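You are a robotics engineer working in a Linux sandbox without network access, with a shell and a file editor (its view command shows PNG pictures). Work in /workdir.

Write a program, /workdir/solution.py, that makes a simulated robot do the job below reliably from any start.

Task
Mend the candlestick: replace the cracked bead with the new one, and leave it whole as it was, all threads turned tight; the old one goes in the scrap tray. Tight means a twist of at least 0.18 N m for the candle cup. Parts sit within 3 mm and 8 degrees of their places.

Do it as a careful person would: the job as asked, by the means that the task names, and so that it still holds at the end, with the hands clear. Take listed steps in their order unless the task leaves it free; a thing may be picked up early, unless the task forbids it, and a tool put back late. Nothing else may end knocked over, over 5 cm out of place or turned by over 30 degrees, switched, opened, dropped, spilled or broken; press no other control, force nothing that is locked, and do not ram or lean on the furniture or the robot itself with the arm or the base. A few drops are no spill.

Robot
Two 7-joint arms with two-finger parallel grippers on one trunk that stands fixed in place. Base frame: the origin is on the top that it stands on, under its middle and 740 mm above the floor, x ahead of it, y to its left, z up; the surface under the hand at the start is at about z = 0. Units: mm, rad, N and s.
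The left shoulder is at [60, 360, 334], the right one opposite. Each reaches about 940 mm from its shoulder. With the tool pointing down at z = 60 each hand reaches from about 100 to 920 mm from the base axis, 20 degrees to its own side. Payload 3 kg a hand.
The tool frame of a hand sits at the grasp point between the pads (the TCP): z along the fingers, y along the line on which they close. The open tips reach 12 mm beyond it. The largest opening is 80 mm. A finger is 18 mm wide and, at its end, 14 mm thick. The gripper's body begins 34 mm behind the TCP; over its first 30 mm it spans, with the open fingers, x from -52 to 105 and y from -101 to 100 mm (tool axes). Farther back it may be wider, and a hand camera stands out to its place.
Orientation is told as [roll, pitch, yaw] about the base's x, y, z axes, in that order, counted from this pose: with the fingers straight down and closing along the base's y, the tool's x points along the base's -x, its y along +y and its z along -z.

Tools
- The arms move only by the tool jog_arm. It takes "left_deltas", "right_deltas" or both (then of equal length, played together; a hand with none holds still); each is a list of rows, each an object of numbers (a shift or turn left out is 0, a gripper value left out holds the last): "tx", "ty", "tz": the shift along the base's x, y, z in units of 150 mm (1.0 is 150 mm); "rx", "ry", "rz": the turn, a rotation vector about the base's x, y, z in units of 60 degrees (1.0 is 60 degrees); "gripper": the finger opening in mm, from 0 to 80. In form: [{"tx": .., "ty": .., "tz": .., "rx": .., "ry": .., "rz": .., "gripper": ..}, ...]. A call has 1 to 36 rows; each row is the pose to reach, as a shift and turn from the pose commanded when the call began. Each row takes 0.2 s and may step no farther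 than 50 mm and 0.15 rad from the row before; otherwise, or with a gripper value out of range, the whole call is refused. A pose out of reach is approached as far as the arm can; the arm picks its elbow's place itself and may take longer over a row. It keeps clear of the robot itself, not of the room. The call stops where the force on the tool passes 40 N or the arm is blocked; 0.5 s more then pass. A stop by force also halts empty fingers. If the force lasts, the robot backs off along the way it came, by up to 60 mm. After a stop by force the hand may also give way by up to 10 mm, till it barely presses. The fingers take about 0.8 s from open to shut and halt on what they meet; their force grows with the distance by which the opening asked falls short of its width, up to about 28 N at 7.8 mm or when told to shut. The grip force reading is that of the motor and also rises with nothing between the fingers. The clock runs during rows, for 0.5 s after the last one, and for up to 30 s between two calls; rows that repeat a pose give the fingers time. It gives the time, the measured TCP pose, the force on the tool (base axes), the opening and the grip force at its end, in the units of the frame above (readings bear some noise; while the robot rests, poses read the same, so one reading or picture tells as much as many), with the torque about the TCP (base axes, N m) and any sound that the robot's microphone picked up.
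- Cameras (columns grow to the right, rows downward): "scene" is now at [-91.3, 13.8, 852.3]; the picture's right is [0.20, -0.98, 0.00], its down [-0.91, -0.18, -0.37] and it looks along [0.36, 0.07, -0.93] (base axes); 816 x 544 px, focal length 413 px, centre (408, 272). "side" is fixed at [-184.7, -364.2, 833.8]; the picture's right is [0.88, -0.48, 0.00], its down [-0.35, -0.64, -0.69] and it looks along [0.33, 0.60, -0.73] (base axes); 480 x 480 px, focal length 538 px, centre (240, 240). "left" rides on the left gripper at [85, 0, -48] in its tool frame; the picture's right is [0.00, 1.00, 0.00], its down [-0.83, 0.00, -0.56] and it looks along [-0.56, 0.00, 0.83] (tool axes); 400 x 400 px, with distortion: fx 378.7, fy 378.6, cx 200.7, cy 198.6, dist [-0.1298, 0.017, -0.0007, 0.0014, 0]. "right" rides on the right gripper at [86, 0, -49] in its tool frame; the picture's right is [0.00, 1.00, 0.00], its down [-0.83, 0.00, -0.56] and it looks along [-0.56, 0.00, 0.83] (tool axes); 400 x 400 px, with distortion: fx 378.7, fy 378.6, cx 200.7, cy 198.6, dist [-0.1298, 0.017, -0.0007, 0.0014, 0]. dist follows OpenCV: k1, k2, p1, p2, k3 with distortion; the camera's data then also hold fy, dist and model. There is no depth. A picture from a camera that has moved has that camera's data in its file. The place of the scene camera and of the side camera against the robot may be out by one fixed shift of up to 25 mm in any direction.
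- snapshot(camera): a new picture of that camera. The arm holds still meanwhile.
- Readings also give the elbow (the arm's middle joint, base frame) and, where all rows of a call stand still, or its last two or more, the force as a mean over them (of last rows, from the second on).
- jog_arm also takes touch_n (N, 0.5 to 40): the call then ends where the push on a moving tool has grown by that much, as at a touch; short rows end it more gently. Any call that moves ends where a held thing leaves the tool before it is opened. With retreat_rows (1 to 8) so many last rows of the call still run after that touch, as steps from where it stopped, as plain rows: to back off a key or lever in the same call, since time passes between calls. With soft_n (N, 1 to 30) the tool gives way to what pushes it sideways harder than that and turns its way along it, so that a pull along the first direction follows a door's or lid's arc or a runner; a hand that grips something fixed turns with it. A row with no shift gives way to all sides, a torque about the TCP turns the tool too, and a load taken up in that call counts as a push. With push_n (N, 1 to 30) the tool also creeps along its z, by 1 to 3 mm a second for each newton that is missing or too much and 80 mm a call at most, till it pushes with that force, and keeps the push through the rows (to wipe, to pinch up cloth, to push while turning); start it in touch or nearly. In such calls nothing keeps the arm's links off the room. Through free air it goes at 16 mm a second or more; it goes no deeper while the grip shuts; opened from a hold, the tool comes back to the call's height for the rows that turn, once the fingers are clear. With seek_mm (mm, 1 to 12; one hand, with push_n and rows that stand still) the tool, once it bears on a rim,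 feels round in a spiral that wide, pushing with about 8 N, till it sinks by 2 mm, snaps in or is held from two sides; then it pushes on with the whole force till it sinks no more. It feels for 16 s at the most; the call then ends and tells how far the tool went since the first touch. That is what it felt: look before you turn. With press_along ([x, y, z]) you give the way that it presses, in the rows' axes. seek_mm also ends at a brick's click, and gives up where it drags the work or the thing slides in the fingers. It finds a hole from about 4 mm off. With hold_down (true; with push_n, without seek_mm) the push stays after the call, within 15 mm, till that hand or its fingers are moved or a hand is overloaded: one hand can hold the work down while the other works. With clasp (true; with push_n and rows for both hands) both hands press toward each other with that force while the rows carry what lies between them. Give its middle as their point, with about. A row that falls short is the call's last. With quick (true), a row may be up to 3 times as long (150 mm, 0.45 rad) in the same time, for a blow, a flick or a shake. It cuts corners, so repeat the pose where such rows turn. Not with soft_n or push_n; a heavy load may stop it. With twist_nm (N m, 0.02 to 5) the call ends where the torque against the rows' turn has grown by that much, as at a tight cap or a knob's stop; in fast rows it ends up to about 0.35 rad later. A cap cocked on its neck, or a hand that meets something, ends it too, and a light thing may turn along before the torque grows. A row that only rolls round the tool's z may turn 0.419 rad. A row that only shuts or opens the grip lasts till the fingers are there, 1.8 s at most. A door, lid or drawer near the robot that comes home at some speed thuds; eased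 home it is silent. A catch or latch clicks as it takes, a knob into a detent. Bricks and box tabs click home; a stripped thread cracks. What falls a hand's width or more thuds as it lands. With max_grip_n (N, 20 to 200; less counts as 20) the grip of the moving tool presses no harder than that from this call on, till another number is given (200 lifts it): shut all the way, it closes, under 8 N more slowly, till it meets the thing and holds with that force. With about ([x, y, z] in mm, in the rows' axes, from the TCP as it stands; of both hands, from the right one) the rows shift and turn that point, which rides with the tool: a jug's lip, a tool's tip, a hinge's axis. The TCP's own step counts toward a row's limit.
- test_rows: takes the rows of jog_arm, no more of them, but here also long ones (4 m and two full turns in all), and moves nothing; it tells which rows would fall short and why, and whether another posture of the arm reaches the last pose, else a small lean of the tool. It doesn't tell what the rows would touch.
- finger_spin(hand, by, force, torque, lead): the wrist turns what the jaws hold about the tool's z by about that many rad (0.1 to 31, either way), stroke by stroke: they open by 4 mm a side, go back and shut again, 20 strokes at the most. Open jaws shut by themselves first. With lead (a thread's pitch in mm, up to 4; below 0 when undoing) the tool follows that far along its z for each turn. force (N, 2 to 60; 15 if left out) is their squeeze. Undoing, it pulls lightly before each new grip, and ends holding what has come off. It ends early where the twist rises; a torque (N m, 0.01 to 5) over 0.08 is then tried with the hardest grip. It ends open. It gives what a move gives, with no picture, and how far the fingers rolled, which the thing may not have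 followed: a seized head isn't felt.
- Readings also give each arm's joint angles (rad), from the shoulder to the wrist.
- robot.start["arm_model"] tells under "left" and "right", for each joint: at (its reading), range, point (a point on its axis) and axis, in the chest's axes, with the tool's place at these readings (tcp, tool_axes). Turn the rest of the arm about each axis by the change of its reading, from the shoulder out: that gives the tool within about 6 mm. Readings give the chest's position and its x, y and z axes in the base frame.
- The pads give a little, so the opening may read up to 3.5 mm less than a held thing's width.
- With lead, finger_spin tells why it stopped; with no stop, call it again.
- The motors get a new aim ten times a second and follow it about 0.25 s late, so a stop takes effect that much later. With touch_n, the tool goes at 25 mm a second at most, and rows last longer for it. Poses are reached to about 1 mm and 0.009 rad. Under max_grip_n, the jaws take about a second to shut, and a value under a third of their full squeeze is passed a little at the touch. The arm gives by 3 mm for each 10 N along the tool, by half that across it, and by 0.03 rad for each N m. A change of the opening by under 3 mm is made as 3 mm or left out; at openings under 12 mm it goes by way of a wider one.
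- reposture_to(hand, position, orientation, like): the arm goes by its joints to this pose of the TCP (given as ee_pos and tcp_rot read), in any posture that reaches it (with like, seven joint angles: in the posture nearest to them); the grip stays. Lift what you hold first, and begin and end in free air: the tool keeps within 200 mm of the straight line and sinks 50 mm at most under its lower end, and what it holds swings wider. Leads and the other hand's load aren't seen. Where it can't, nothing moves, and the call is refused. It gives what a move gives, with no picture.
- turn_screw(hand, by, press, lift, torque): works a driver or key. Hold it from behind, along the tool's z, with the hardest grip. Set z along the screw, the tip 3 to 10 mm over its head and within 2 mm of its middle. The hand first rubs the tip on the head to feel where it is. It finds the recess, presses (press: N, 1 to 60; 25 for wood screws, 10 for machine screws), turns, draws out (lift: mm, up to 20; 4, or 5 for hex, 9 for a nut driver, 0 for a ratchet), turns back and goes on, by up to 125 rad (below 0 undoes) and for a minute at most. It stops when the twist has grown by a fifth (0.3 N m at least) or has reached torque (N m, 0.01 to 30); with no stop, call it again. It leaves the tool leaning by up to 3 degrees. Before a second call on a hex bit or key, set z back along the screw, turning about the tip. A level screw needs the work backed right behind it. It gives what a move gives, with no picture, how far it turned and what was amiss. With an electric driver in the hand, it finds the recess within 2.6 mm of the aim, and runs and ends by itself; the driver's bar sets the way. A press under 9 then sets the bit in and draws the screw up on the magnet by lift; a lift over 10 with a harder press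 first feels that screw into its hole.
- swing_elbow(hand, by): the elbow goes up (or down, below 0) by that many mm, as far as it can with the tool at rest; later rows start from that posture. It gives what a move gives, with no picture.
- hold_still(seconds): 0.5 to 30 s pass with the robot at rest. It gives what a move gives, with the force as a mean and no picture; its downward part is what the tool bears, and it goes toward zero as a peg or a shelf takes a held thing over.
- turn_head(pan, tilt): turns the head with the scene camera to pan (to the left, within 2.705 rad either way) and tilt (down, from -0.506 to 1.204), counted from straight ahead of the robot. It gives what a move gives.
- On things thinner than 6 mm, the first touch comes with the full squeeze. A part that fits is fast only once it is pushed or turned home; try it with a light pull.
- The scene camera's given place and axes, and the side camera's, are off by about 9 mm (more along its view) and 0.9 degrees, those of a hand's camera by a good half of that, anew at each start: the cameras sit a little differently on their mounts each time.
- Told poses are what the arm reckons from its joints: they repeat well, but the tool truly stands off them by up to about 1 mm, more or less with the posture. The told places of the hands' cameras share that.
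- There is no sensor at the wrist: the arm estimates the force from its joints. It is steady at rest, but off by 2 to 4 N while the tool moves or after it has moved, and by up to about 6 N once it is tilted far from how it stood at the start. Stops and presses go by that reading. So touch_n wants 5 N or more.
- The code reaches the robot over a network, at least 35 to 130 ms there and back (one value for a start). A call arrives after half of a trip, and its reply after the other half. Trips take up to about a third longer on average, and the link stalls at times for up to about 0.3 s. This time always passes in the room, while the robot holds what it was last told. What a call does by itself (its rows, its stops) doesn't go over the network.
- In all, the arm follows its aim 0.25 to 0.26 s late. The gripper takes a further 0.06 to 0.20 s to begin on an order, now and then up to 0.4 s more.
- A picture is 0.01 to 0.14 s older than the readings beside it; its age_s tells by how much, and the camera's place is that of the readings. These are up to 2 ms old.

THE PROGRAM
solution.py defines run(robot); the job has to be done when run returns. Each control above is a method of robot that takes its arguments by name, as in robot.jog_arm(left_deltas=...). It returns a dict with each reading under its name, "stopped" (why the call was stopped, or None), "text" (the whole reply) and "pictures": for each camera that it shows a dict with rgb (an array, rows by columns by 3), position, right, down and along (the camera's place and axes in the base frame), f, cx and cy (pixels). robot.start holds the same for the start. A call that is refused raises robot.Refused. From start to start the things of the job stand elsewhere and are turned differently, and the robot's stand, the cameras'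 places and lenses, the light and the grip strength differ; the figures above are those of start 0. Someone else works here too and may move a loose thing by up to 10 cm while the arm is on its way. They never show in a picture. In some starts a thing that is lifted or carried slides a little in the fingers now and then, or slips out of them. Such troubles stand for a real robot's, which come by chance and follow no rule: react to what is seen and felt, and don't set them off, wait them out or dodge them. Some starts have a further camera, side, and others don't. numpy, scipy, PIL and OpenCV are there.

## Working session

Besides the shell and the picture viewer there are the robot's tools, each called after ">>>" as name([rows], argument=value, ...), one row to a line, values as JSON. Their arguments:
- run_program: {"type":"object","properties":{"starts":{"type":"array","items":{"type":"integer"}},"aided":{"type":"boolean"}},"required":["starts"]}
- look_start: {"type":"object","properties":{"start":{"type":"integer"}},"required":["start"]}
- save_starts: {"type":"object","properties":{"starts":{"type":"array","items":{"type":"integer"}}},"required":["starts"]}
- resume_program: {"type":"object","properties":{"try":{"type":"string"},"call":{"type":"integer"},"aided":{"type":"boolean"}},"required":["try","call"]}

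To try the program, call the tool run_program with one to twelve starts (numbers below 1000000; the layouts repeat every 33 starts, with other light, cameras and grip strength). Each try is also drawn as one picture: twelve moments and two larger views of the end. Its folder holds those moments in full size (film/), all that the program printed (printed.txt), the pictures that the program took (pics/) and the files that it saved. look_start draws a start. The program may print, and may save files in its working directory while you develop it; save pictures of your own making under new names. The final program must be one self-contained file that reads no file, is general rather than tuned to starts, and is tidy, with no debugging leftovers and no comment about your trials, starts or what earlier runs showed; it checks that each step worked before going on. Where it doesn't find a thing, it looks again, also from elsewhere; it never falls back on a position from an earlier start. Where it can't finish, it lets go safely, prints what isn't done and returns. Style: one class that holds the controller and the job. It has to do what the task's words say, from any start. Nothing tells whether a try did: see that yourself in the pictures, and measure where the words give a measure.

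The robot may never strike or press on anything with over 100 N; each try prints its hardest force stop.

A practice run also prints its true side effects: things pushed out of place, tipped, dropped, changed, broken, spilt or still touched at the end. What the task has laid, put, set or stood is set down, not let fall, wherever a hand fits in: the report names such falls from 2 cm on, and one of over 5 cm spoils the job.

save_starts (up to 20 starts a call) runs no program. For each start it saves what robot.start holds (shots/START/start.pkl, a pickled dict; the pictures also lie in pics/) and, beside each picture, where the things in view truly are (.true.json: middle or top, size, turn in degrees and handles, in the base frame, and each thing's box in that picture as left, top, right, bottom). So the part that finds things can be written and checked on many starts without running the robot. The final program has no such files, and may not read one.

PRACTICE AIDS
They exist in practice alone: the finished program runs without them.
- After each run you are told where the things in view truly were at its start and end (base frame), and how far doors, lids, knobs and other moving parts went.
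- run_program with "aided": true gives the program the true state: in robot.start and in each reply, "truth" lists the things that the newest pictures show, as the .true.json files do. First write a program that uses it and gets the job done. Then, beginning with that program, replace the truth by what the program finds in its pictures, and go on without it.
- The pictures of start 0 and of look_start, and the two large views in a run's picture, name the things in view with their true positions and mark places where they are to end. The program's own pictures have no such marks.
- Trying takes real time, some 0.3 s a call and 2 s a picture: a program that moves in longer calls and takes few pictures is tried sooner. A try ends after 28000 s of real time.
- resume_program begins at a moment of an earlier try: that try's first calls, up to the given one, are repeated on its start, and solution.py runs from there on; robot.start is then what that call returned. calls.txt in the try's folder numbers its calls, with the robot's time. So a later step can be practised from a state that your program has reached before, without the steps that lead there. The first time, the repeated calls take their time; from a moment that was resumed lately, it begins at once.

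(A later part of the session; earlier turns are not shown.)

>>> run_program(starts=[12,13,17,20,21,23,24,26,28,29,30,18], aided=true)

```text
start 12: the program ran to its end; ended at 534 s after 329 calls; force stops 0; side effects: none; picture: runs/028_start12/film.png
truly, at the start (base frame, mm): candlestick foot middle [169.0, 142.0, 81.0], turned -45.0 degrees; large bead middle [169.0, 142.0, 51.0], turned -45.0 degrees; bead middle [153.0, 13.0, 18.0], turned -72.0 degrees; flat bead middle [169.0, 142.0, 117.0], turned -45.0 degrees; small bead middle [169.0, 142.0, 140.0], turned -45.0 degrees; candle cup middle [169.0, 142.0, 173.0], turned -45.0 degrees; cracked bead middle [169.0, 142.0, 90.0], turned -45.0 degrees; scrap tray top [71.0, -157.0, 4.0], turned -74.0 degrees; candlestick leaflet middle [439.0, 68.0, 133.0], turned -84.0 degrees
truly, at the end (base frame, mm): candlestick foot middle [168.0, 152.0, 81.0], turned -48.0 degrees; large bead middle [168.0, 152.0, 51.0], turned -48.0 degrees; bead middle [169.0, 152.0, 90.0], turned -84.0 degrees; flat bead middle [168.0, 153.0, 117.0], turned -81.0 degrees; small bead middle [168.0, 152.0, 140.0], turned -20.0 degrees; candle cup middle [168.0, 152.0, 173.0], turned -152.0 degrees; cracked bead middle [70.0, -157.0, 22.0], turned 24.0 degrees; scrap tray top [71.0, -157.0, 4.0], turned -74.0 degrees
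1 The candlestick is mended.

start 13: the program ran to its end; ended at 590 s after 356 calls; force stops 0; side effects: none; picture: runs/028_start13/film.png
truly, at the start (base frame, mm): candlestick foot middle [130.0, 146.0, 81.0], turned -75.0 degrees; large bead middle [130.0, 146.0, 51.0], turned -75.0 degrees; bead middle [181.0, 3.0, 18.0], turned 179.0 degrees; flat bead middle [130.0, 146.0, 117.0], turned -75.0 degrees; small bead middle [130.0, 146.0, 140.0], turned -75.0 degrees; candle cup middle [130.0, 146.0, 173.0], turned -75.0 degrees; cracked bead middle [130.0, 146.0, 90.0], turned -75.0 degrees; scrap tray top [67.0, -167.0, 4.0], turned -99.0 degrees; candlestick leaflet middle [432.0, -40.0, 133.0], turned -70.0 degrees
truly, at the end (base frame, mm): candlestick foot middle [128.0, 150.0, 81.0], turned -93.0 degrees; large bead middle [128.0, 150.0, 51.0], turned -93.0 degrees; bead middle [128.0, 150.0, 90.0], turned -172.0 degrees; flat bead middle [128.0, 150.0, 117.0], turned -100.0 degrees; small bead middle [128.0, 150.0, 140.0], turned -158.0 degrees; candle cup middle [128.0, 150.0, 173.0], turned 6.0 degrees; cracked bead middle [65.0, -168.0, 22.0], turned -28.0 degrees; scrap tray top [67.0, -167.0, 4.0], turned -99.0 degrees
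1 The candlestick is mended.

start 17: the program ran to its end; ended at 512 s after 325 calls; force stops 0; side effects: none; picture: runs/028_start17/film.png
truly, at the start (base frame, mm): candlestick foot middle [100.0, 157.0, 81.0], turned -99.0 degrees; large bead middle [100.0, 157.0, 51.0], turned -99.0 degrees; bead middle [129.0, -31.0, 18.0], turned 69.0 degrees; flat bead middle [100.0, 157.0, 117.0], turned -99.0 degrees; small bead middle [100.0, 157.0, 140.0], turned -99.0 degrees; candle cup middle [100.0, 157.0, 173.0], turned -99.0 degrees; cracked bead middle [100.0, 157.0, 90.0], turned -99.0 degrees; scrap tray top [137.0, -166.0, 4.0], turned -128.0 degrees; candlestick leaflet middle [436.0, 148.0, 133.0], turned -84.0 degrees
truly, at the end (base frame, mm): candlestick foot middle [99.0, 163.0, 81.0], turned -107.0 degrees; large bead middle [99.0, 163.0, 51.0], turned -107.0 degrees; bead middle [99.0, 163.0, 90.0], turned 29.0 degrees; flat bead middle [99.0, 163.0, 117.0], turned -104.0 degrees; small bead middle [99.0, 163.0, 140.0], turned -123.0 degrees; candle cup middle [99.0, 163.0, 173.0], turned -43.0 degrees; cracked bead middle [136.0, -165.0, 22.0], turned -96.0 degrees; scrap tray top [137.0, -166.0, 4.0], turned -128.0 degrees
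1 The candlestick is mended.

start 20: the program ran to its end; ended at 544 s after 338 calls; force stops 0; side effects: none; picture: runs/028_start20/film.png
truly, at the start (base frame, mm): candlestick foot middle [122.0, 3.0, 81.0], turned -85.0 degrees; large bead middle [122.0, 3.0, 51.0], turned -85.0 degrees; bead middle [34.0, 154.0, 18.0], turned -144.0 degrees; flat bead middle [122.0, 3.0, 117.0], turned -85.0 degrees; small bead middle [122.0, 3.0, 140.0], turned -85.0 degrees; candle cup middle [122.0, 3.0, 173.0], turned -85.0 degrees; cracked bead middle [122.0, 3.0, 90.0], turned -85.0 degrees; scrap tray top [45.0, -161.0, 4.0], turned 102.0 degrees; candlestick leaflet middle [391.0, 97.0, 133.0], turned -103.0 degrees
truly, at the end (base frame, mm): candlestick foot middle [120.0, 11.0, 81.0], turned -108.0 degrees; large bead middle [120.0, 11.0, 51.0], turned -108.0 degrees; bead middle [120.0, 11.0, 90.0], turned -108.0 degrees; flat bead middle [121.0, 11.0, 117.0], turned -103.0 degrees; small bead middle [120.0, 11.0, 140.0], turned -120.0 degrees; candle cup middle [120.0, 11.0, 173.0], turned 11.0 degrees; cracked bead middle [44.0, -160.0, 22.0], turned -114.0 degrees; scrap tray top [45.0, -161.0, 4.0], turned 102.0 degrees
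1 The candlestick is mended.

start 21: the program ran to its end; ended at 554 s after 335 calls; force stops 0; side effects: none; picture: runs/028_start21/film.png
truly, at the start (base frame, mm): candlestick foot middle [127.0, 133.0, 81.0], turned -110.0 degrees; large bead middle [127.0, 133.0, 51.0], turned -110.0 degrees; bead middle [195.0, 21.0, 18.0], turned 37.0 degrees; flat bead middle [127.0, 133.0, 117.0], turned -110.0 degrees; small bead middle [127.0, 133.0, 140.0], turned -110.0 degrees; candle cup middle [127.0, 133.0, 173.0], turned -110.0 degrees; cracked bead middle [127.0, 133.0, 90.0], turned -110.0 degrees; scrap tray top [144.0, -157.0, 4.0], turned -61.0 degrees; candlestick leaflet middle [401.0, 0.0, 133.0], turned -92.0 degrees
truly, at the end (base frame, mm): candlestick foot middle [128.0, 135.0, 81.0], turned -114.0 degrees; large bead middle [127.0, 135.0, 51.0], turned -114.0 degrees; bead middle [127.0, 135.0, 90.0], turned -43.0 degrees; flat bead middle [127.0, 135.0, 117.0], turned -156.0 degrees; small bead middle [127.0, 135.0, 140.0], turned -161.0 degrees; candle cup middle [128.0, 135.0, 173.0], turned -63.0 degrees; cracked bead middle [142.0, -158.0, 22.0], turned -34.0 degrees; scrap tray top [144.0, -157.0, 4.0], turned -61.0 degrees
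1 The candlestick is mended.

start 23: the program ran to its end; ended at 536 s after 340 calls; force stops 0; side effects: none; picture: runs/028_start23/film.png
truly, at the start (base frame, mm): candlestick foot middle [194.0, 147.0, 81.0], turned -162.0 degrees; large bead middle [194.0, 147.0, 51.0], turned -162.0 degrees; bead middle [166.0, -47.0, 18.0], turned 137.0 degrees; flat bead middle [194.0, 147.0, 117.0], turned -162.0 degrees; small bead middle [194.0, 147.0, 140.0], turned -162.0 degrees; candle cup middle [194.0, 147.0, 173.0], turned -162.0 degrees; cracked bead middle [194.0, 147.0, 90.0], turned -162.0 degrees; scrap tray top [101.0, -177.0, 4.0], turned -121.0 degrees; candlestick leaflet middle [426.0, 146.0, 133.0], turned -98.0 degrees
truly, at the end (base frame, mm): candlestick foot middle [196.0, 148.0, 81.0], turned -175.0 degrees; large bead middle [196.0, 148.0, 51.0], turned -175.0 degrees; bead middle [195.0, 147.0, 90.0], turned 124.0 degrees; flat bead middle [195.0, 148.0, 117.0], turned 70.0 degrees; small bead middle [195.0, 147.0, 140.0], turned -174.0 degrees; candle cup middle [196.0, 148.0, 173.0], turned -162.0 degrees; cracked bead middle [118.0, -156.0, 22.0], turned -72.0 degrees; scrap tray top [101.0, -177.0, 4.0], turned -121.0 degrees
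1 The candlestick is mended.

start 24: the program ran to its end; ended at 587 s after 364 calls; force stops 0; side effects: none; picture: runs/028_start24/film.png
truly, at the start (base frame, mm): candlestick foot middle [109.0, 109.0, 81.0], turned -21.0 degrees; large bead middle [109.0, 109.0, 51.0], turned -21.0 degrees; bead middle [239.0, 66.0, 18.0], turned 79.0 degrees; flat bead middle [109.0, 109.0, 117.0], turned -21.0 degrees; small bead middle [109.0, 109.0, 140.0], turned -21.0 degrees; candle cup middle [109.0, 109.0, 173.0], turned -21.0 degrees; cracked bead middle [109.0, 109.0, 90.0], turned -21.0 degrees; scrap tray top [152.0, -147.0, 4.0], turned -82.0 degrees; candlestick leaflet middle [404.0, 1.0, 133.0], turned -88.0 degrees
truly, at the end (base frame, mm): candlestick foot middle [104.0, 113.0, 81.0], turned -44.0 degrees; large bead middle [104.0, 113.0, 51.0], turned -44.0 degrees; bead middle [104.0, 114.0, 90.0], turned -66.0 degrees; flat bead middle [104.0, 114.0, 117.0], turned -75.0 degrees; small bead middle [104.0, 114.0, 140.0], turned 20.0 degrees; candle cup middle [104.0, 113.0, 173.0], turned -37.0 degrees; cracked bead middle [157.0, -143.0, 22.0], turned -5.0 degrees; scrap tray top [152.0, -147.0, 4.0], turned -82.0 degrees
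1 The candlestick is mended.

start 26: the program ran to its end; ended at 521 s after 320 calls; force stops 0; side effects: none; picture: runs/028_start26/film.png
truly, at the start (base frame, mm): candlestick foot middle [266.0, 6.0, 81.0], turned -63.0 degrees; large bead middle [266.0, 6.0, 51.0], turned -63.0 degrees; bead middle [133.0, -25.0, 18.0], turned 178.0 degrees; flat bead middle [266.0, 6.0, 117.0], turned -63.0 degrees; small bead middle [266.0, 6.0, 140.0], turned -63.0 degrees; candle cup middle [266.0, 6.0, 173.0], turned -63.0 degrees; cracked bead middle [266.0, 6.0, 90.0], turned -63.0 degrees; scrap tray top [74.0, -167.0, 4.0], turned -69.0 degrees; candlestick leaflet middle [481.0, 13.0, 133.0], turned -87.0 degrees
truly, at the end (base frame, mm): candlestick foot middle [271.0, 17.0, 81.0], turned -76.0 degrees; large bead middle [271.0, 17.0, 51.0], turned -75.0 degrees; bead middle [272.0, 18.0, 90.0], turned -3.0 degrees; flat bead middle [271.0, 17.0, 117.0], turned -36.0 degrees; small bead middle [271.0, 17.0, 140.0], turned -101.0 degrees; candle cup middle [271.0, 17.0, 173.0], turned 169.0 degrees; cracked bead middle [72.0, -168.0, 22.0], turned -158.0 degrees; scrap tray top [74.0, -167.0, 4.0], turned -69.0 degrees
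1 The candlestick is mended.

start 28: the program ran to its end; ended at 561 s after 343 calls; force stops 0; side effects: none; picture: runs/028_start28/film.png
truly, at the start (base frame, mm): candlestick foot middle [257.0, 18.0, 81.0], turned -109.0 degrees; large bead middle [257.0, 18.0, 51.0], turned -109.0 degrees; bead middle [67.0, -121.0, 18.0], turned -68.0 degrees; flat bead middle [257.0, 18.0, 117.0], turned -109.0 degrees; small bead middle [257.0, 18.0, 140.0], turned -109.0 degrees; candle cup middle [257.0, 18.0, 173.0], turned -109.0 degrees; cracked bead middle [257.0, 18.0, 90.0], turned -109.0 degrees; scrap tray top [226.0, -152.0, 4.0], turned -178.0 degrees; candlestick leaflet middle [464.0, 16.0, 133.0], turned -84.0 degrees; scrap tray middle [226.0, -152.0, 12.0], turned -178.0 degrees
truly, at the end (base frame, mm): candlestick foot middle [260.0, 13.0, 81.0], turned -117.0 degrees; large bead middle [261.0, 13.0, 51.0], turned -116.0 degrees; bead middle [261.0, 13.0, 90.0], turned 179.0 degrees; flat bead middle [261.0, 13.0, 117.0], turned -49.0 degrees; small bead middle [261.0, 13.0, 140.0], turned -99.0 degrees; candle cup middle [260.0, 13.0, 173.0], turned -108.0 degrees; cracked bead middle [227.0, -150.0, 22.0], turned -61.0 degrees; scrap tray top [226.0, -152.0, 4.0], turned -178.0 degrees
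1 The candlestick is mended.

start 29: the program ran to its end; ended at 549 s after 335 calls; force stops 0; side effects: none; picture: runs/028_start29/film.png
truly, at the start (base frame, mm): candlestick foot middle [127.0, 44.0, 81.0], turned -98.0 degrees; large bead middle [127.0, 44.0, 51.0], turned -98.0 degrees; bead middle [160.0, -84.0, 18.0], turned 99.0 degrees; flat bead middle [127.0, 44.0, 117.0], turned -98.0 degrees; small bead middle [127.0, 44.0, 140.0], turned -98.0 degrees; candle cup middle [127.0, 44.0, 173.0], turned -98.0 degrees; cracked bead middle [127.0, 44.0, 90.0], turned -98.0 degrees; scrap tray top [80.0, -191.0, 4.0], turned -98.0 degrees; candlestick leaflet middle [447.0, 148.0, 133.0], turned -83.0 degrees
truly, at the end (base frame, mm): candlestick foot middle [127.0, 47.0, 81.0], turned -113.0 degrees; large bead middle [127.0, 47.0, 51.0], turned -113.0 degrees; bead middle [127.0, 47.0, 90.0], turned 84.0 degrees; flat bead middle [127.0, 47.0, 117.0], turned -101.0 degrees; small bead middle [127.0, 47.0, 140.0], turned -110.0 degrees; candle cup middle [127.0, 47.0, 173.0], turned -112.0 degrees; cracked bead middle [82.0, -189.0, 22.0], turned -110.0 degrees; scrap tray top [80.0, -191.0, 4.0], turned -98.0 degrees
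1 The candlestick is mended.

start 30: the program ran to its end; ended at 600 s after 375 calls; force stops 0; side effects: none; picture: runs/028_start30/film.png
truly, at the start (base frame, mm): candlestick foot middle [195.0, 108.0, 81.0], turned -124.0 degrees; large bead middle [195.0, 108.0, 51.0], turned -124.0 degrees; bead middle [11.0, -120.0, 18.0], turned -49.0 degrees; flat bead middle [195.0, 108.0, 117.0], turned -124.0 degrees; small bead middle [195.0, 108.0, 140.0], turned -124.0 degrees; candle cup middle [195.0, 108.0, 173.0], turned -124.0 degrees; cracked bead middle [195.0, 108.0, 90.0], turned -124.0 degrees; scrap tray top [197.0, -53.0, 4.0], turned 2.0 degrees; candlestick leaflet middle [403.0, -97.0, 133.0], turned -86.0 degrees
truly, at the end (base frame, mm): candlestick foot middle [195.0, 125.0, 81.0], turned -152.0 degrees; large bead middle [195.0, 125.0, 51.0], turned -152.0 degrees; bead middle [195.0, 125.0, 90.0], turned 83.0 degrees; flat bead middle [195.0, 125.0, 117.0], turned 160.0 degrees; small bead middle [195.0, 125.0, 140.0], turned -150.0 degrees; candle cup middle [195.0, 125.0, 173.0], turned 50.0 degrees; cracked bead middle [198.0, -52.0, 22.0], turned 76.0 degrees; scrap tray top [197.0, -53.0, 4.0], turned 2.0 degrees
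1 Trouble: the right arm has no clear way there.
1 Trouble: the left arm has no clear way there.
1 The candlestick is mended.

start 18: the program ran to its end; ended at 834 s after 576 calls; force stops 0; side effects: none; picture: runs/028_start18/film.png
truly, at the start (base frame, mm): candlestick foot middle [91.0, 205.0, 81.0], turned -102.0 degrees; large bead middle [91.0, 205.0, 51.0], turned -102.0 degrees; bead middle [175.0, 48.0, 18.0], turned -65.0 degrees; flat bead middle [91.0, 205.0, 117.0], turned -102.0 degrees; small bead middle [91.0, 205.0, 140.0], turned -102.0 degrees; candle cup middle [91.0, 205.0, 173.0], turned -102.0 degrees; cracked bead middle [91.0, 205.0, 90.0], turned -102.0 degrees; scrap tray top [155.0, -139.0, 4.0], turned -163.0 degrees; candlestick leaflet middle [413.0, 108.0, 133.0], turned -100.0 degrees
truly, at the end (base frame, mm): candlestick foot middle [95.0, 213.0, 81.0], turned -120.0 degrees; large bead middle [95.0, 213.0, 51.0], turned -120.0 degrees; bead middle [95.0, 212.0, 90.0], turned 160.0 degrees; flat bead middle [95.0, 212.0, 117.0], turned -118.0 degrees; small bead middle [95.0, 213.0, 140.0], turned -124.0 degrees; candle cup middle [95.0, 213.0, 173.0], turned -96.0 degrees; cracked bead middle [156.0, -143.0, 22.0], turned 34.0 degrees; scrap tray top [155.0, -139.0, 4.0], turned -163.0 degrees
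1 Trouble: the left arm has too few views of the candlestick.
1 The candlestick is mended.
```

```bash
cd /workdir; grep -h "slide errors" runs/028*/log.txt; grep "hop \|reach " runs/028*/log.txt | cut -c6-260; for r in runs/028_start*; do echo "$r grip $(grep seized $r/log.txt | tail -1 | sed 's/.*grip \([0-9.]*\).*/\1/') $(grep wound $r/log.txt | tail -3 | sed 's/M \[[^]]*\]//' | tr -d '\n' | tr -s ' ')"; done
```

```text
slide errors [[0.32, 0.31, 0.38], [0.55, 0.51, 5.87]]
slide errors [[0.37, 0.3, 0.47], [0.61, 0.7, 5.61]]
slide errors [[0.31, 0.3, 0.4], [0.59, 0.55, 6.8]]
slide errors [[0.35, 0.31, 0.49], [0.56, 0.66, 5.6]]
slide errors [[0.35, 0.48, 0.43], [0.73, 0.8, 5.66]]
slide errors [[0.3, 0.35, 0.48], [0.52, 0.63, 6.01]]
slide errors [[0.3, 0.31, 0.45], [0.59, 0.52, 4.8]]
slide errors [[0.31, 0.37, 0.4], [0.53, 0.62, 4.04]]
slide errors [[0.33, 0.3, 0.4], [0.59, 0.54, 5.27]]
slide errors [[0.39, 0.48, 0.41], [0.6, 0.76, 5.8]]
slide errors [[0.37, 0.39, 0.43], [0.6, 0.79, 4.2]]
slide errors [[0.31, 0.37, 0.4], [0.64, 0.6, 5.7]]
028_start12/log.txt:      hop True from [0.61, 0.02, 0.72, 2.32, -0.02, 0.8, 1.35] to [0.78, 0.03, 0.57, 2.3, -0.02, 0.82, 1.11] got [0.62, 0.03, 0.74, 2.3, -0.02, 0.82, 1.11] room 43 83
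028_start12/log.txt:      hop True from [0.5, 0.04, 0.86, 2.31, -0.04, 0.8, 0.22] to [0.82, 0.03, 0.53, 2.3, -0.02, 0.82, 0.06] got [0.5, 0.04, 0.86, 2.3, -0.04, 0.82, 0.07] room 35 83
028_start12/log.txt:      hop True from [0.5, 0.04, 0.86, 2.3, -0.04, 0.82, 0.07] to [0.79, 0.03, 0.56, 2.3, -0.02, 0.82, 1.11] got [0.53, 0.04, 0.83, 2.3, -0.04, 0.82, 1.13] room 35 83
028_start12/log.txt:      hop True from [1.44, 0.03, -0.08, 2.28, 0.0, 0.83, -0.22] to [1.53, 0.03, -0.18, 2.29, 0.01, 0.82, -1.79] got [1.36, 0.04, -0.01, 2.28, 0.0, 0.83, -1.79] room 35 83
028_start12/log.txt:      hop True from [1.49, 0.04, -0.13, 2.29, 0.02, 0.82, 1.34] to [1.53, 0.04, -0.17, 2.29, 0.01, 0.82, -0.23] got [1.4, 0.03, -0.05, 2.29, 0.01, 0.82, -0.23] room 34 83
028_start12/log.txt:      hop True from [1.4, 0.03, -0.05, 2.29, 0.01, 0.82, -0.23] to [1.56, 0.03, -0.21, 2.29, 0.01, 0.82, -1.79] got [1.33, 0.03, 0.03, 2.28, -0.0, 0.83, -1.78] room 35 82
028_start12/log.txt:      hop True from [1.47, 0.04, -0.11, 2.28, -0.01, 0.82, 1.36] to [1.51, 0.04, -0.16, 2.28, 0.0, 0.82, -0.22] got [1.38, 0.04, -0.02, 2.28, -0.0, 0.82, -0.21] room 34 81
028_start12/log.txt:      hop True from [1.38, 0.04, -0.02, 2.28, -0.0, 0.82, -0.21] to [1.56, 0.04, -0.2, 2.28, 0.01, 0.82, -1.79] got [1.3, 0.04, 0.05, 2.28, -0.0, 0.82, -1.79] room 35 82
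028_start12/log.txt:      hop True from [1.45, 0.05, -0.09, 2.28, 0.01, 0.82, 1.35] to [1.51, 0.04, -0.15, 2.28, 0.01, 0.82, -0.22] got [1.36, 0.04, -0.0, 2.28, 0.0, 0.82, -0.22] room 33 82
028_start12/log.txt:      hop True from [1.36, 0.04, -0.0, 2.28, 0.0, 0.82, -0.22] to [1.57, 0.04, -0.21, 2.28, 0.01, 0.82, -1.79] got [1.28, 0.04, 0.07, 2.28, 0.0, 0.82, -1.79] room 35 82
028_start12/log.txt:      hop True from [1.44, 0.05, -0.08, 2.28, 0.01, 0.82, 1.34] to [1.52, 0.05, -0.16, 2.28, 0.01, 0.82, -0.22] got [1.35, 0.04, 0.01, 2.28, 0.0, 0.82, -0.22] room 33 82
028_start12/log.txt:      hop True from [1.35, 0.04, 0.01, 2.28, 0.0, 0.82, -0.22] to [1.6, 0.04, -0.24, 2.28, 0.01, 0.82, -1.79] got [1.27, 0.04, 0.09, 2.28, -0.0, 0.83, -1.78] room 35 82
028_start12/log.txt:      hop True from [1.27, 0.04, 0.09, 2.28, -0.0, 0.83, -1.78] to [1.08, 0.04, 0.28, 2.28, -0.01, 0.82, -2.04] got [1.26, 0.04, 0.1, 2.28, -0.0, 0.83, -2.05] room 35 84
028_start12/log.txt:      hop True from [1.35, 0.05, 0.01, 2.28, 0.01, 0.8, 0.04] to [1.57, 0.04, -0.22, 2.28, 0.01, 0.82, 0.3] got [1.35, 0.04, 0.01, 2.27, 0.0, 0.83, 0.31] room 35 82
028_start12/log.txt:      hop True from [1.36, 0.05, 0.0, 2.28, -0.0, 0.81, 0.76] to [1.59, 0.04, -0.23, 2.27, 0.01, 0.82, 0.3] got [1.33, 0.04, 0.03, 2.27, 0.0, 0.82, 0.31] room 35 81
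028_start13/log.txt:      hop True from [1.17, -0.11, 0.22, 2.38, 0.02, 0.87, -1.0] to [1.05, 0.05, 0.39, 2.23, -0.03, 0.86, -3.0] got [1.18, 0.05, 0.26, 2.23, -0.02, 0.87, -3.01] room 47 62
028_start13/log.txt:      hop True from [1.38, 0.0, 0.05, 2.34, -0.0, 0.8, 1.44] to [1.68, 0.01, -0.25, 2.31, 0.0, 0.82, 1.43] got [1.38, 0.01, 0.06, 2.32, -0.0, 0.81, 1.44] room 43 50
028_start13/log.txt:      hop True from [1.38, 0.01, 0.06, 2.32, -0.0, 0.81, 1.44] to [1.76, 0.01, -0.33, 2.31, 0.01, 0.82, 0.38] got [1.34, 0.01, 0.09, 2.31, 0.0, 0.82, 0.38] room 43 50
028_start13/log.txt:      hop True from [1.34, 0.01, 0.09, 2.31, 0.0, 0.82, 0.38] to [1.84, 0.01, -0.4, 2.31, 0.01, 0.82, -0.66] got [1.31, 0.01, 0.13, 2.31, -0.0, 0.82, -0.66] room 43 50
028_start13/log.txt:      hop True from [0.29, 0.04, 1.15, 2.32, -0.05, 0.8, 0.31] to [0.48, 0.02, 0.95, 2.31, -0.02, 0.82, 0.14] got [0.28, 0.02, 1.16, 2.32, -0.03, 0.81, 0.14] room 35 52
028_start13/log.txt:      hop True from [1.24, 0.11, 0.04, 2.39, 1.06, 0.79, 0.96] to [1.25, -0.0, -0.21, 2.58, 0.88, 0.89, 0.7] got [1.09, -0.0, -0.06, 2.58, 0.88, 0.88, 0.7] room 49 52
028_start13/log.txt:      hop True from [1.52, 0.06, -0.47, 2.91, 0.68, 0.85, 0.15] to [1.65, 0.05, -0.59, 2.87, 0.7, 0.85, 0.15] got [1.52, 0.05, -0.46, 2.87, 0.7, 0.84, 0.15] room -0 85
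028_start13/log.txt:      hop True from [0.73, 0.05, 0.46, 2.41, 0.97, 0.85, 0.99] to [1.17, 0.11, 0.03, 2.1, 0.39, 1.28, -0.91] got [1.03, 0.11, 0.18, 2.1, 0.37, 1.28, -0.9] room 40 52
028_start13/log.txt:      hop True from [0.8, 0.01, 0.64, 2.32, -0.01, 0.82, -0.39] to [0.06, 0.01, 1.37, 2.32, -0.02, 0.81, -1.95] got [0.78, 0.01, 0.65, 2.32, -0.0, 0.82, -1.96] room 35 50
028_start13/log.txt:      hop True from [0.78, 0.01, 0.65, 2.32, -0.0, 0.82, -1.96] to [0.08, 0.01, 1.36, 2.32, -0.02, 0.81, -3.0] got [0.78, 0.0, 0.66, 2.33, -0.0, 0.81, -3.01] room 35 50
028_start13/log.txt:      hop True from [0.62, 0.03, 0.81, 2.32, -0.02, 0.82, 1.45] to [0.09, 0.02, 1.34, 2.32, -0.02, 0.81, 0.14] got [0.61, 0.01, 0.82, 2.32, -0.01, 0.81, 0.13] room 35 51
028_start13/log.txt:      hop True from [0.61, 0.01, 0.82, 2.32, -0.01, 0.81, 0.13] to [0.11, 0.02, 1.33, 2.32, -0.02, 0.81, -0.91] got [0.61, 0.0, 0.82, 2.32, -0.0, 0.82, -0.92] room 35 51
028_start13/log.txt:      hop True from [0.26, 0.04, 1.18, 2.32, -0.04, 0.8, 1.14] to [0.12, 0.04, 1.32, 2.32, -0.05, 0.82, 0.95] got [0.25, 0.02, 1.18, 2.32, -0.03, 0.81, 0.93] room 35 52
028_start13/log.txt:      hop True from [0.34, 0.04, 1.1, 2.33, -0.05, 0.79, 1.4] to [0.56, 0.02, 0.88, 2.31, -0.02, 0.82, 1.19] got [0.33, 0.02, 1.11, 2.31, -0.03, 0.82, 1.2] room 35 50
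028_start17/log.txt:      hop True from [1.08, -0.23, -0.12, 2.35, -0.06, 1.16, -1.19] to [1.49, 0.04, -0.02, 2.2, 0.0, 0.9, -2.2] got [1.34, 0.04, 0.13, 2.2, -0.01, 0.9, -2.19] room 32 47
028_start17/log.txt:      hop True from [1.26, 0.04, 0.22, 2.3, -0.01, 0.82, 1.76] to [1.08, 0.04, 0.42, 2.28, -0.02, 0.82, 1.51] got [1.26, 0.04, 0.24, 2.28, -0.01, 0.83, 1.51] room 32 32
028_start17/log.txt:      hop True from [1.34, 0.05, 0.15, 2.28, -0.01, 0.81, 1.5] to [1.1, 0.05, 0.4, 2.28, -0.02, 0.82, 0.46] got [1.29, 0.04, 0.21, 2.27, -0.01, 0.83, 0.45] room 34 34
028_start17/log.txt:      hop True from [1.31, 0.05, 0.19, 2.28, -0.01, 0.81, 0.91] to [1.1, 0.05, 0.39, 2.27, -0.02, 0.82, 0.46] got [1.28, 0.05, 0.22, 2.27, -0.01, 0.83, 0.45] room 34 34
028_start17/log.txt:      hop True from [1.3, 0.06, 0.2, 2.28, -0.02, 0.8, 0.92] to [1.06, -0.07, -0.34, 2.42, -0.19, 1.42, 0.6] got [0.85, -0.07, -0.13, 2.42, -0.18, 1.42, 0.58] room 39 39
028_start18/log.txt:      hop True from [1.19, 0.08, -0.12, 2.19, -0.03, 1.74, 0.45] to [1.28, -0.01, -0.65, 2.26, 0.02, 2.65, 0.44] got [0.93, -0.01, -0.3, 2.26, 0.02, 2.65, 0.45] room 39 39
028_start21/log.txt:      hop True from [0.52, -0.05, 0.9, 2.38, 0.06, 0.79, 1.12] to [0.69, -0.04, 0.75, 2.36, 0.03, 0.81, 0.63] got [0.55, -0.04, 0.88, 2.36, 0.05, 0.81, 0.61] room 43 43
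028_start21/log.txt:      hop False from [0.11, -0.05, 0.89, 2.52, 0.45, 1.69, 0.95] to [0.48, 0.19, 1.0, 2.87, 0.19, 0.81, 0.3] got  room -14 15
028_start21/log.txt:      hop True from [1.1, 0.35, 0.15, 2.12, 0.47, 1.04, 0.67] to [0.88, 0.02, 0.35, 2.32, 0.44, 1.07, 0.43] got [1.05, 0.01, 0.18, 2.32, 0.44, 1.06, 0.44] room 65 95
028_start21/log.txt:      hop True from [0.36, 0.16, 0.85, 2.46, 0.97, 0.72, 0.92] to [0.68, -0.01, 0.53, 2.6, -0.2, 0.65, 0.26] got [0.43, -0.02, 0.78, 2.6, -0.2, 0.64, 0.26] room 48 77
028_start21/log.txt:      hop True from [1.32, -0.02, 0.11, 2.36, 0.01, 0.8, -0.14] to [1.18, -0.03, 0.26, 2.36, 0.01, 0.81, -1.71] got [1.3, -0.02, 0.13, 2.36, 0.0, 0.81, -1.71] room 35 45
028_start21/log.txt:      hop True from [1.34, -0.02, 0.09, 2.36, 0.01, 0.8, -0.14] to [1.16, -0.03, 0.27, 2.36, 0.01, 0.81, -1.71] got [1.32, -0.03, 0.12, 2.36, 0.01, 0.81, -1.71] room 35 45
028_start21/log.txt:      hop True from [1.35, -0.02, 0.08, 2.36, 0.01, 0.8, -0.14] to [1.17, -0.03, 0.26, 2.36, 0.01, 0.81, -1.71] got [1.33, -0.02, 0.11, 2.36, 0.0, 0.8, -1.71] room 35 45
028_start21/log.txt:      hop True from [1.4, -0.02, 0.04, 2.36, -0.0, 0.79, 1.44] to [1.24, -0.03, 0.19, 2.36, 0.01, 0.81, 0.38] got [1.38, -0.02, 0.06, 2.36, 0.0, 0.8, 0.38] room 35 45
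028_start23/log.txt:      hop True from [0.88, 0.24, 0.26, 1.87, 0.57, 1.7, 0.09] to [0.51, 0.01, 0.39, 2.29, 0.81, 1.8, 0.01] got [0.72, 0.01, 0.17, 2.29, 0.82, 1.8, 0.01] room 75 75
028_start23/log.txt:      hop True from [0.12, -0.22, 0.53, 2.71, 1.05, 1.9, -0.06] to [-0.15, 0.02, 0.67, 2.8, 0.95, 1.31, 0.16] got [0.03, 0.02, 0.49, 2.8, 0.96, 1.31, 0.15] room 37 37
028_start23/log.txt:      hop True from [1.33, 0.04, -0.02, 2.26, 0.0, 0.83, -0.52] to [1.41, 0.05, -0.1, 2.27, 0.01, 0.83, -2.36] got [1.23, 0.05, 0.08, 2.27, -0.01, 0.83, -2.35] room 35 100
028_start23/log.txt:      hop True from [1.19, 0.05, 0.12, 2.27, -0.01, 0.82, 0.0] to [0.96, 0.05, 0.35, 2.27, -0.02, 0.83, -1.55] got [1.12, 0.05, 0.2, 2.27, -0.02, 0.83, -1.56] room 35 94
028_start23/log.txt:      hop True from [1.22, 0.05, 0.09, 2.27, -0.01, 0.82, 0.02] to [0.96, 0.05, 0.35, 2.27, -0.02, 0.83, -1.55] got [1.14, 0.05, 0.17, 2.27, -0.01, 0.83, -1.56] room 35 94
028_start24/log.txt:      hop True from [1.43, -0.12, -0.02, 2.39, -0.0, 0.87, -1.48] to [2.01, -0.04, -0.56, 2.33, -0.03, 0.84, -3.24] got [1.73, -0.04, -0.28, 2.33, -0.01, 0.84, -3.26] room 46 46
028_start24/log.txt:      hop True from [0.61, 0.18, 0.65, 2.33, 0.66, 1.02, 0.81] to [0.97, -0.07, 0.18, 2.44, 0.15, 0.98, 0.58] got [0.82, -0.07, 0.34, 2.44, 0.17, 0.98, 0.57] room 92 92
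028_start24/log.txt:      hop True from [1.29, -0.31, -0.24, 2.56, -0.35, 0.94, 0.35] to [1.99, -0.06, -0.76, 2.7, -0.88, 0.75, 0.01] got [1.86, -0.05, -0.64, 2.7, -0.88, 0.74, 0.01] room 57 86
028_start24/log.txt:      hop False from [1.05, 0.11, 0.17, 2.59, 0.35, 1.05, 0.18] to [1.05, 0.12, 0.38, 2.85, 0.28, 0.86, 0.14] got  room -14 15
028_start24/log.txt:      hop False from [0.58, 0.16, 0.83, 2.85, 0.17, 0.85, 0.22] to [0.56, 0.08, 0.71, 2.64, 0.25, 0.95, 0.28] got  room 11 52
028_start24/log.txt:      hop True from [0.58, -0.02, 0.88, 2.86, 0.32, 0.98, 0.12] to [0.55, 0.02, 0.51, 2.81, 0.54, 1.21, 0.24] got [0.38, 0.02, 0.68, 2.81, 0.54, 1.21, 0.24] room 31 66
028_start24/log.txt:      hop True from [0.87, 0.08, 0.42, 2.81, -0.13, 0.26, -1.05] to [0.43, -0.01, 0.8, 2.57, -0.03, 0.51, -0.51] got [0.84, -0.01, 0.38, 2.57, -0.04, 0.52, -0.51] room 45 77
028_start26/log.txt:      hop True from [1.12, 0.13, 0.14, 2.3, -0.54, 1.28, -0.51] to [1.2, 0.03, -0.18, 2.43, -0.19, 1.37, -0.4] got [0.98, 0.03, 0.04, 2.43, -0.19, 1.37, -0.4] room 39 76
028_start26/log.txt:      hop True from [1.23, -0.05, -0.16, 2.92, 1.24, 0.76, 0.22] to [0.98, 0.0, 0.13, 2.92, 1.82, 0.66, 0.26] got [1.24, 0.0, -0.12, 2.92, 1.82, 0.66, 0.26] room 26 52
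028_start26/log.txt:      hop True from [0.8, 0.07, 0.38, 2.92, 2.39, 0.57, 0.13] to [1.04, -0.0, 0.23, 2.57, 0.96, 0.93, -0.11] got [0.82, -0.0, 0.44, 2.57, 0.96, 0.93, -0.11] room 50 69
028_start28/log.txt:      hop True from [1.03, -0.2, 0.18, 2.62, 0.32, 0.95, -0.07] to [1.17, 0.09, 0.12, 2.4, -0.14, 1.07, -0.25] got [1.04, 0.09, 0.24, 2.4, -0.15, 1.08, -0.24] room 39 88
028_start28/log.txt:      hop True from [0.86, 0.08, 0.22, 2.79, 0.88, 0.71, 0.3] to [0.69, 0.05, 0.42, 2.88, 1.08, 0.6, 0.38] got [0.87, 0.05, 0.24, 2.88, 1.09, 0.61, 0.38] room 12 20
028_start29/log.txt:      hop True from [1.06, -0.08, 0.05, 2.57, -0.06, 1.37, -0.48] to [1.24, -0.0, -0.34, 2.66, -0.77, 0.48, -0.96] got [0.93, -0.0, -0.03, 2.66, -0.76, 0.47, -0.97] room 37 78
028_start29/log.txt:      hop False from [1.52, 0.23, -0.34, 2.7, -2.78, -0.44, -3.09] to [1.74, -0.18, -0.63, 2.63, -2.53, 0.1, -2.81] got  room 50 115
028_start30/log.txt:      hop True from [0.9, -0.28, -0.08, 2.42, -0.35, 2.09, 0.16] to [0.52, -0.45, 0.45, 2.74, -0.63, 3.06, -0.34] got [0.76, -0.41, 0.13, 2.69, -0.31, 3.12, 0.13] room 28 28
028_start30/log.txt:      hop True from [0.83, 0.18, 0.48, 2.06, -0.01, 1.21, -1.31] to [0.62, -0.08, 0.68, 2.41, 0.07, 0.79, -2.68] got [0.74, -0.07, 0.56, 2.41, 0.06, 0.79, -2.68] room 40 88
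028_start30/log.txt:      hop True from [0.75, -0.06, 0.54, 2.4, 0.04, 0.79, -2.78] to [0.83, -0.06, 0.46, 2.39, 0.03, 0.8, -1.28] got [0.7, -0.06, 0.59, 2.39, 0.05, 0.8, -1.29] room 34 84
028_start30/log.txt:      hop True from [0.64, -0.05, 0.65, 2.39, 0.05, 0.79, -2.93] to [0.77, -0.05, 0.52, 2.39, 0.04, 0.8, -1.36] got [0.59, -0.06, 0.7, 2.39, 0.06, 0.8, -1.37] room 34 87
028_start30/log.txt:      hop True from [0.59, -0.06, 0.7, 2.39, 0.06, 0.8, -1.37] to [0.91, -0.05, 0.38, 2.39, 0.03, 0.8, 0.22] got [0.74, -0.06, 0.55, 2.39, 0.04, 0.8, 0.21] room 35 96
028_start30/log.txt:      hop True from [0.59, -0.06, 0.7, 2.38, 0.05, 0.8, -1.37] to [0.91, -0.05, 0.38, 2.38, 0.03, 0.8, 0.22] got [0.74, -0.05, 0.54, 2.38, 0.04, 0.8, 0.21] room 35 96
028_start30/log.txt:      hop True from [0.62, -0.06, 0.66, 2.38, 0.06, 0.8, -1.37] to [0.9, -0.05, 0.39, 2.38, 0.03, 0.8, 0.22] got [0.76, -0.05, 0.52, 2.39, 0.04, 0.8, 0.21] room 35 96
028_start30/log.txt:      hop True from [0.82, 0.08, 0.45, 2.52, 1.56, 0.92, 0.16] to [0.5, 0.03, 0.51, 2.95, 2.47, 0.56, 0.14] got [0.68, 0.03, 0.34, 2.95, 2.47, 0.56, 0.15] room -7 39
028_start30/log.txt:      hop True from [-0.08, 0.78, 1.31, 2.76, 2.4, -0.3, -0.97] to [-0.78, 0.74, 2.18, 2.55, 2.8, -0.5, -1.91] got [-0.74, 0.79, 2.18, 2.56, 2.69, -0.52, -1.78] room 83 90
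028_start30/log.txt:      hop True from [1.31, -0.02, -0.02, 2.37, 0.0, 0.8, -0.54] to [1.15, -0.03, 0.14, 2.37, 0.01, 0.81, -2.12] got [1.28, -0.03, 0.01, 2.37, -0.0, 0.81, -2.11] room 35 98
028_start30/log.txt:      hop True from [1.31, -0.03, -0.01, 2.37, -0.0, 0.8, -0.54] to [1.13, -0.03, 0.16, 2.36, 0.01, 0.81, -2.12] got [1.28, -0.03, 0.01, 2.37, 0.0, 0.8, -2.11] room 35 98
028_start30/log.txt:      hop True from [1.31, -0.03, -0.01, 2.37, 0.0, 0.79, -0.54] to [1.12, -0.03, 0.17, 2.36, 0.01, 0.81, -2.12] got [1.28, -0.03, 0.01, 2.37, 0.0, 0.8, -2.11] room 35 98
028_start30/log.txt:      hop True from [1.35, -0.02, -0.05, 2.37, -0.0, 0.78, 1.03] to [1.12, -0.02, 0.17, 2.36, 0.01, 0.81, 1.03] got [1.34, -0.02, -0.05, 2.36, -0.0, 0.81, 1.04] room 35 94
028_start30/log.txt:      hop True from [1.34, -0.02, -0.04, 2.36, -0.0, 0.79, 1.49] to [1.08, -0.02, 0.22, 2.36, 0.01, 0.81, 1.03] got [1.32, -0.02, -0.03, 2.36, 0.0, 0.8, 1.03] room 35 94
028_start30/log.txt:      hop True from [1.32, -0.0, -0.02, 2.35, 0.01, 0.8, 1.48] to [0.92, -0.02, 0.38, 2.35, 0.01, 0.81, 1.03] got [1.31, -0.02, -0.01, 2.35, 0.0, 0.81, 1.03] room 35 94
028_start30/log.txt:      hop True from [1.31, -0.02, -0.01, 2.35, 0.0, 0.81, 1.03] to [0.87, -0.02, 0.43, 2.35, 0.01, 0.81, -0.02] got [1.28, -0.02, 0.01, 2.35, 0.01, 0.81, -0.02] room 35 98
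028_start30/log.txt:      hop True from [1.28, -0.02, 0.01, 2.35, 0.01, 0.81, -0.02] to [1.96, -0.02, -0.66, 2.35, -0.02, 0.81, 0.79] got [1.25, -0.02, 0.04, 2.35, 0.0, 0.81, 0.78] room 35 91
028_start30/log.txt:      hop True from [1.25, -0.02, 0.04, 2.35, 0.0, 0.81, 0.78] to [0.82, -0.02, 0.48, 2.35, 0.01, 0.81, -1.07] got [1.22, -0.02, 0.08, 2.35, 0.0, 0.81, -1.06] room 35 79
028_start30/log.txt:      hop True from [1.22, -0.02, 0.08, 2.35, 0.0, 0.81, -1.06] to [1.92, -0.02, -0.63, 2.35, -0.02, 0.81, -0.26] got [1.2, -0.02, 0.1, 2.35, 0.0, 0.81, -0.27] room 35 88
028_start30/log.txt:      hop True from [1.2, -0.02, 0.1, 2.35, 0.0, 0.81, -0.27] to [1.89, -0.02, -0.59, 2.35, -0.02, 0.81, -1.31] got [1.18, -0.02, 0.12, 2.35, 0.0, 0.81, -1.33] room 35 85
028_start30/log.txt:      hop True from [1.15, -0.52, -0.19, 2.25, -0.04, 1.71, -1.83] to [1.87, -0.02, -0.58, 2.35, -0.01, 0.81, -2.36] got [1.75, -0.02, -0.45, 2.35, -0.0, 0.81, -2.37] room 35 99
runs/028_start12 grip 29.8  wound 18.85 twists () rel 294.0 wound 19.30 twists (0.25) rel 269.0 wound 19.75 twists (0.29) rel 256.0
runs/028_start13 grip 31.3  wound 19.30 twists (0.19) rel 114.0 wound 19.75 twists (0.19, 0.24) rel 102.0 wound 20.20 twists (0.24, 0.28) rel 99.0
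runs/028_start17 grip 41.5  wound 18.85 twists () rel 104.0 wound 19.30 twists (0.31) rel 82.0 wound 19.75 twists (0.33) rel 64.0
runs/028_start18 grip 27.1  wound 19.30 twists (0.20) rel 39.0 wound 19.75 twists (0.20, 0.26) rel 26.0 wound 20.20 twists (0.26, 0.33) rel 24.0
runs/028_start20 grip 34.0  wound 19.30 twists () rel 145.0 wound 19.75 twists (0.67) rel 123.0 wound 20.20 twists (0.18) rel 119.0
runs/028_start21 grip 38.1  wound 18.85 twists () rel 87.0 wound 19.30 twists (0.24) rel 64.0 wound 19.75 twists (0.40) rel 51.0
runs/028_start23 grip 26.0  wound 19.30 twists (0.21) rel 25.0 wound 19.75 twists (0.21, 0.26) rel 13.0 wound 20.20 twists (0.26, 0.42) rel 13.0
runs/028_start24 grip 25.9  wound 19.75 twists (0.29) rel 9.0 wound 20.20 twists (0.29) rel 8.0 wound 20.65 twists (0.32) rel 7.0
runs/028_start26 grip 28.1  wound 18.85 twists () rel 281.0 wound 19.30 twists (0.20) rel 261.0 wound 19.75 twists (0.40) rel 245.0
runs/028_start28 grip 43.8  wound 18.85 twists () rel 48.0 wound 19.30 twists (0.22) rel 25.0 wound 19.75 twists (0.59) rel 9.0
runs/028_start29 grip 28.1  wound 19.30 twists (0.23) rel 16.0 wound 19.75 twists (0.23, 0.20) rel 3.0 wound 20.20 twists (0.20, 0.32) rel 1.0
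runs/028_start30 grip 43.4  wound 19.30 twists () rel 231.0 wound 19.75 twists (0.33) rel 212.0 wound 20.20 twists (0.41) rel 202.0
```

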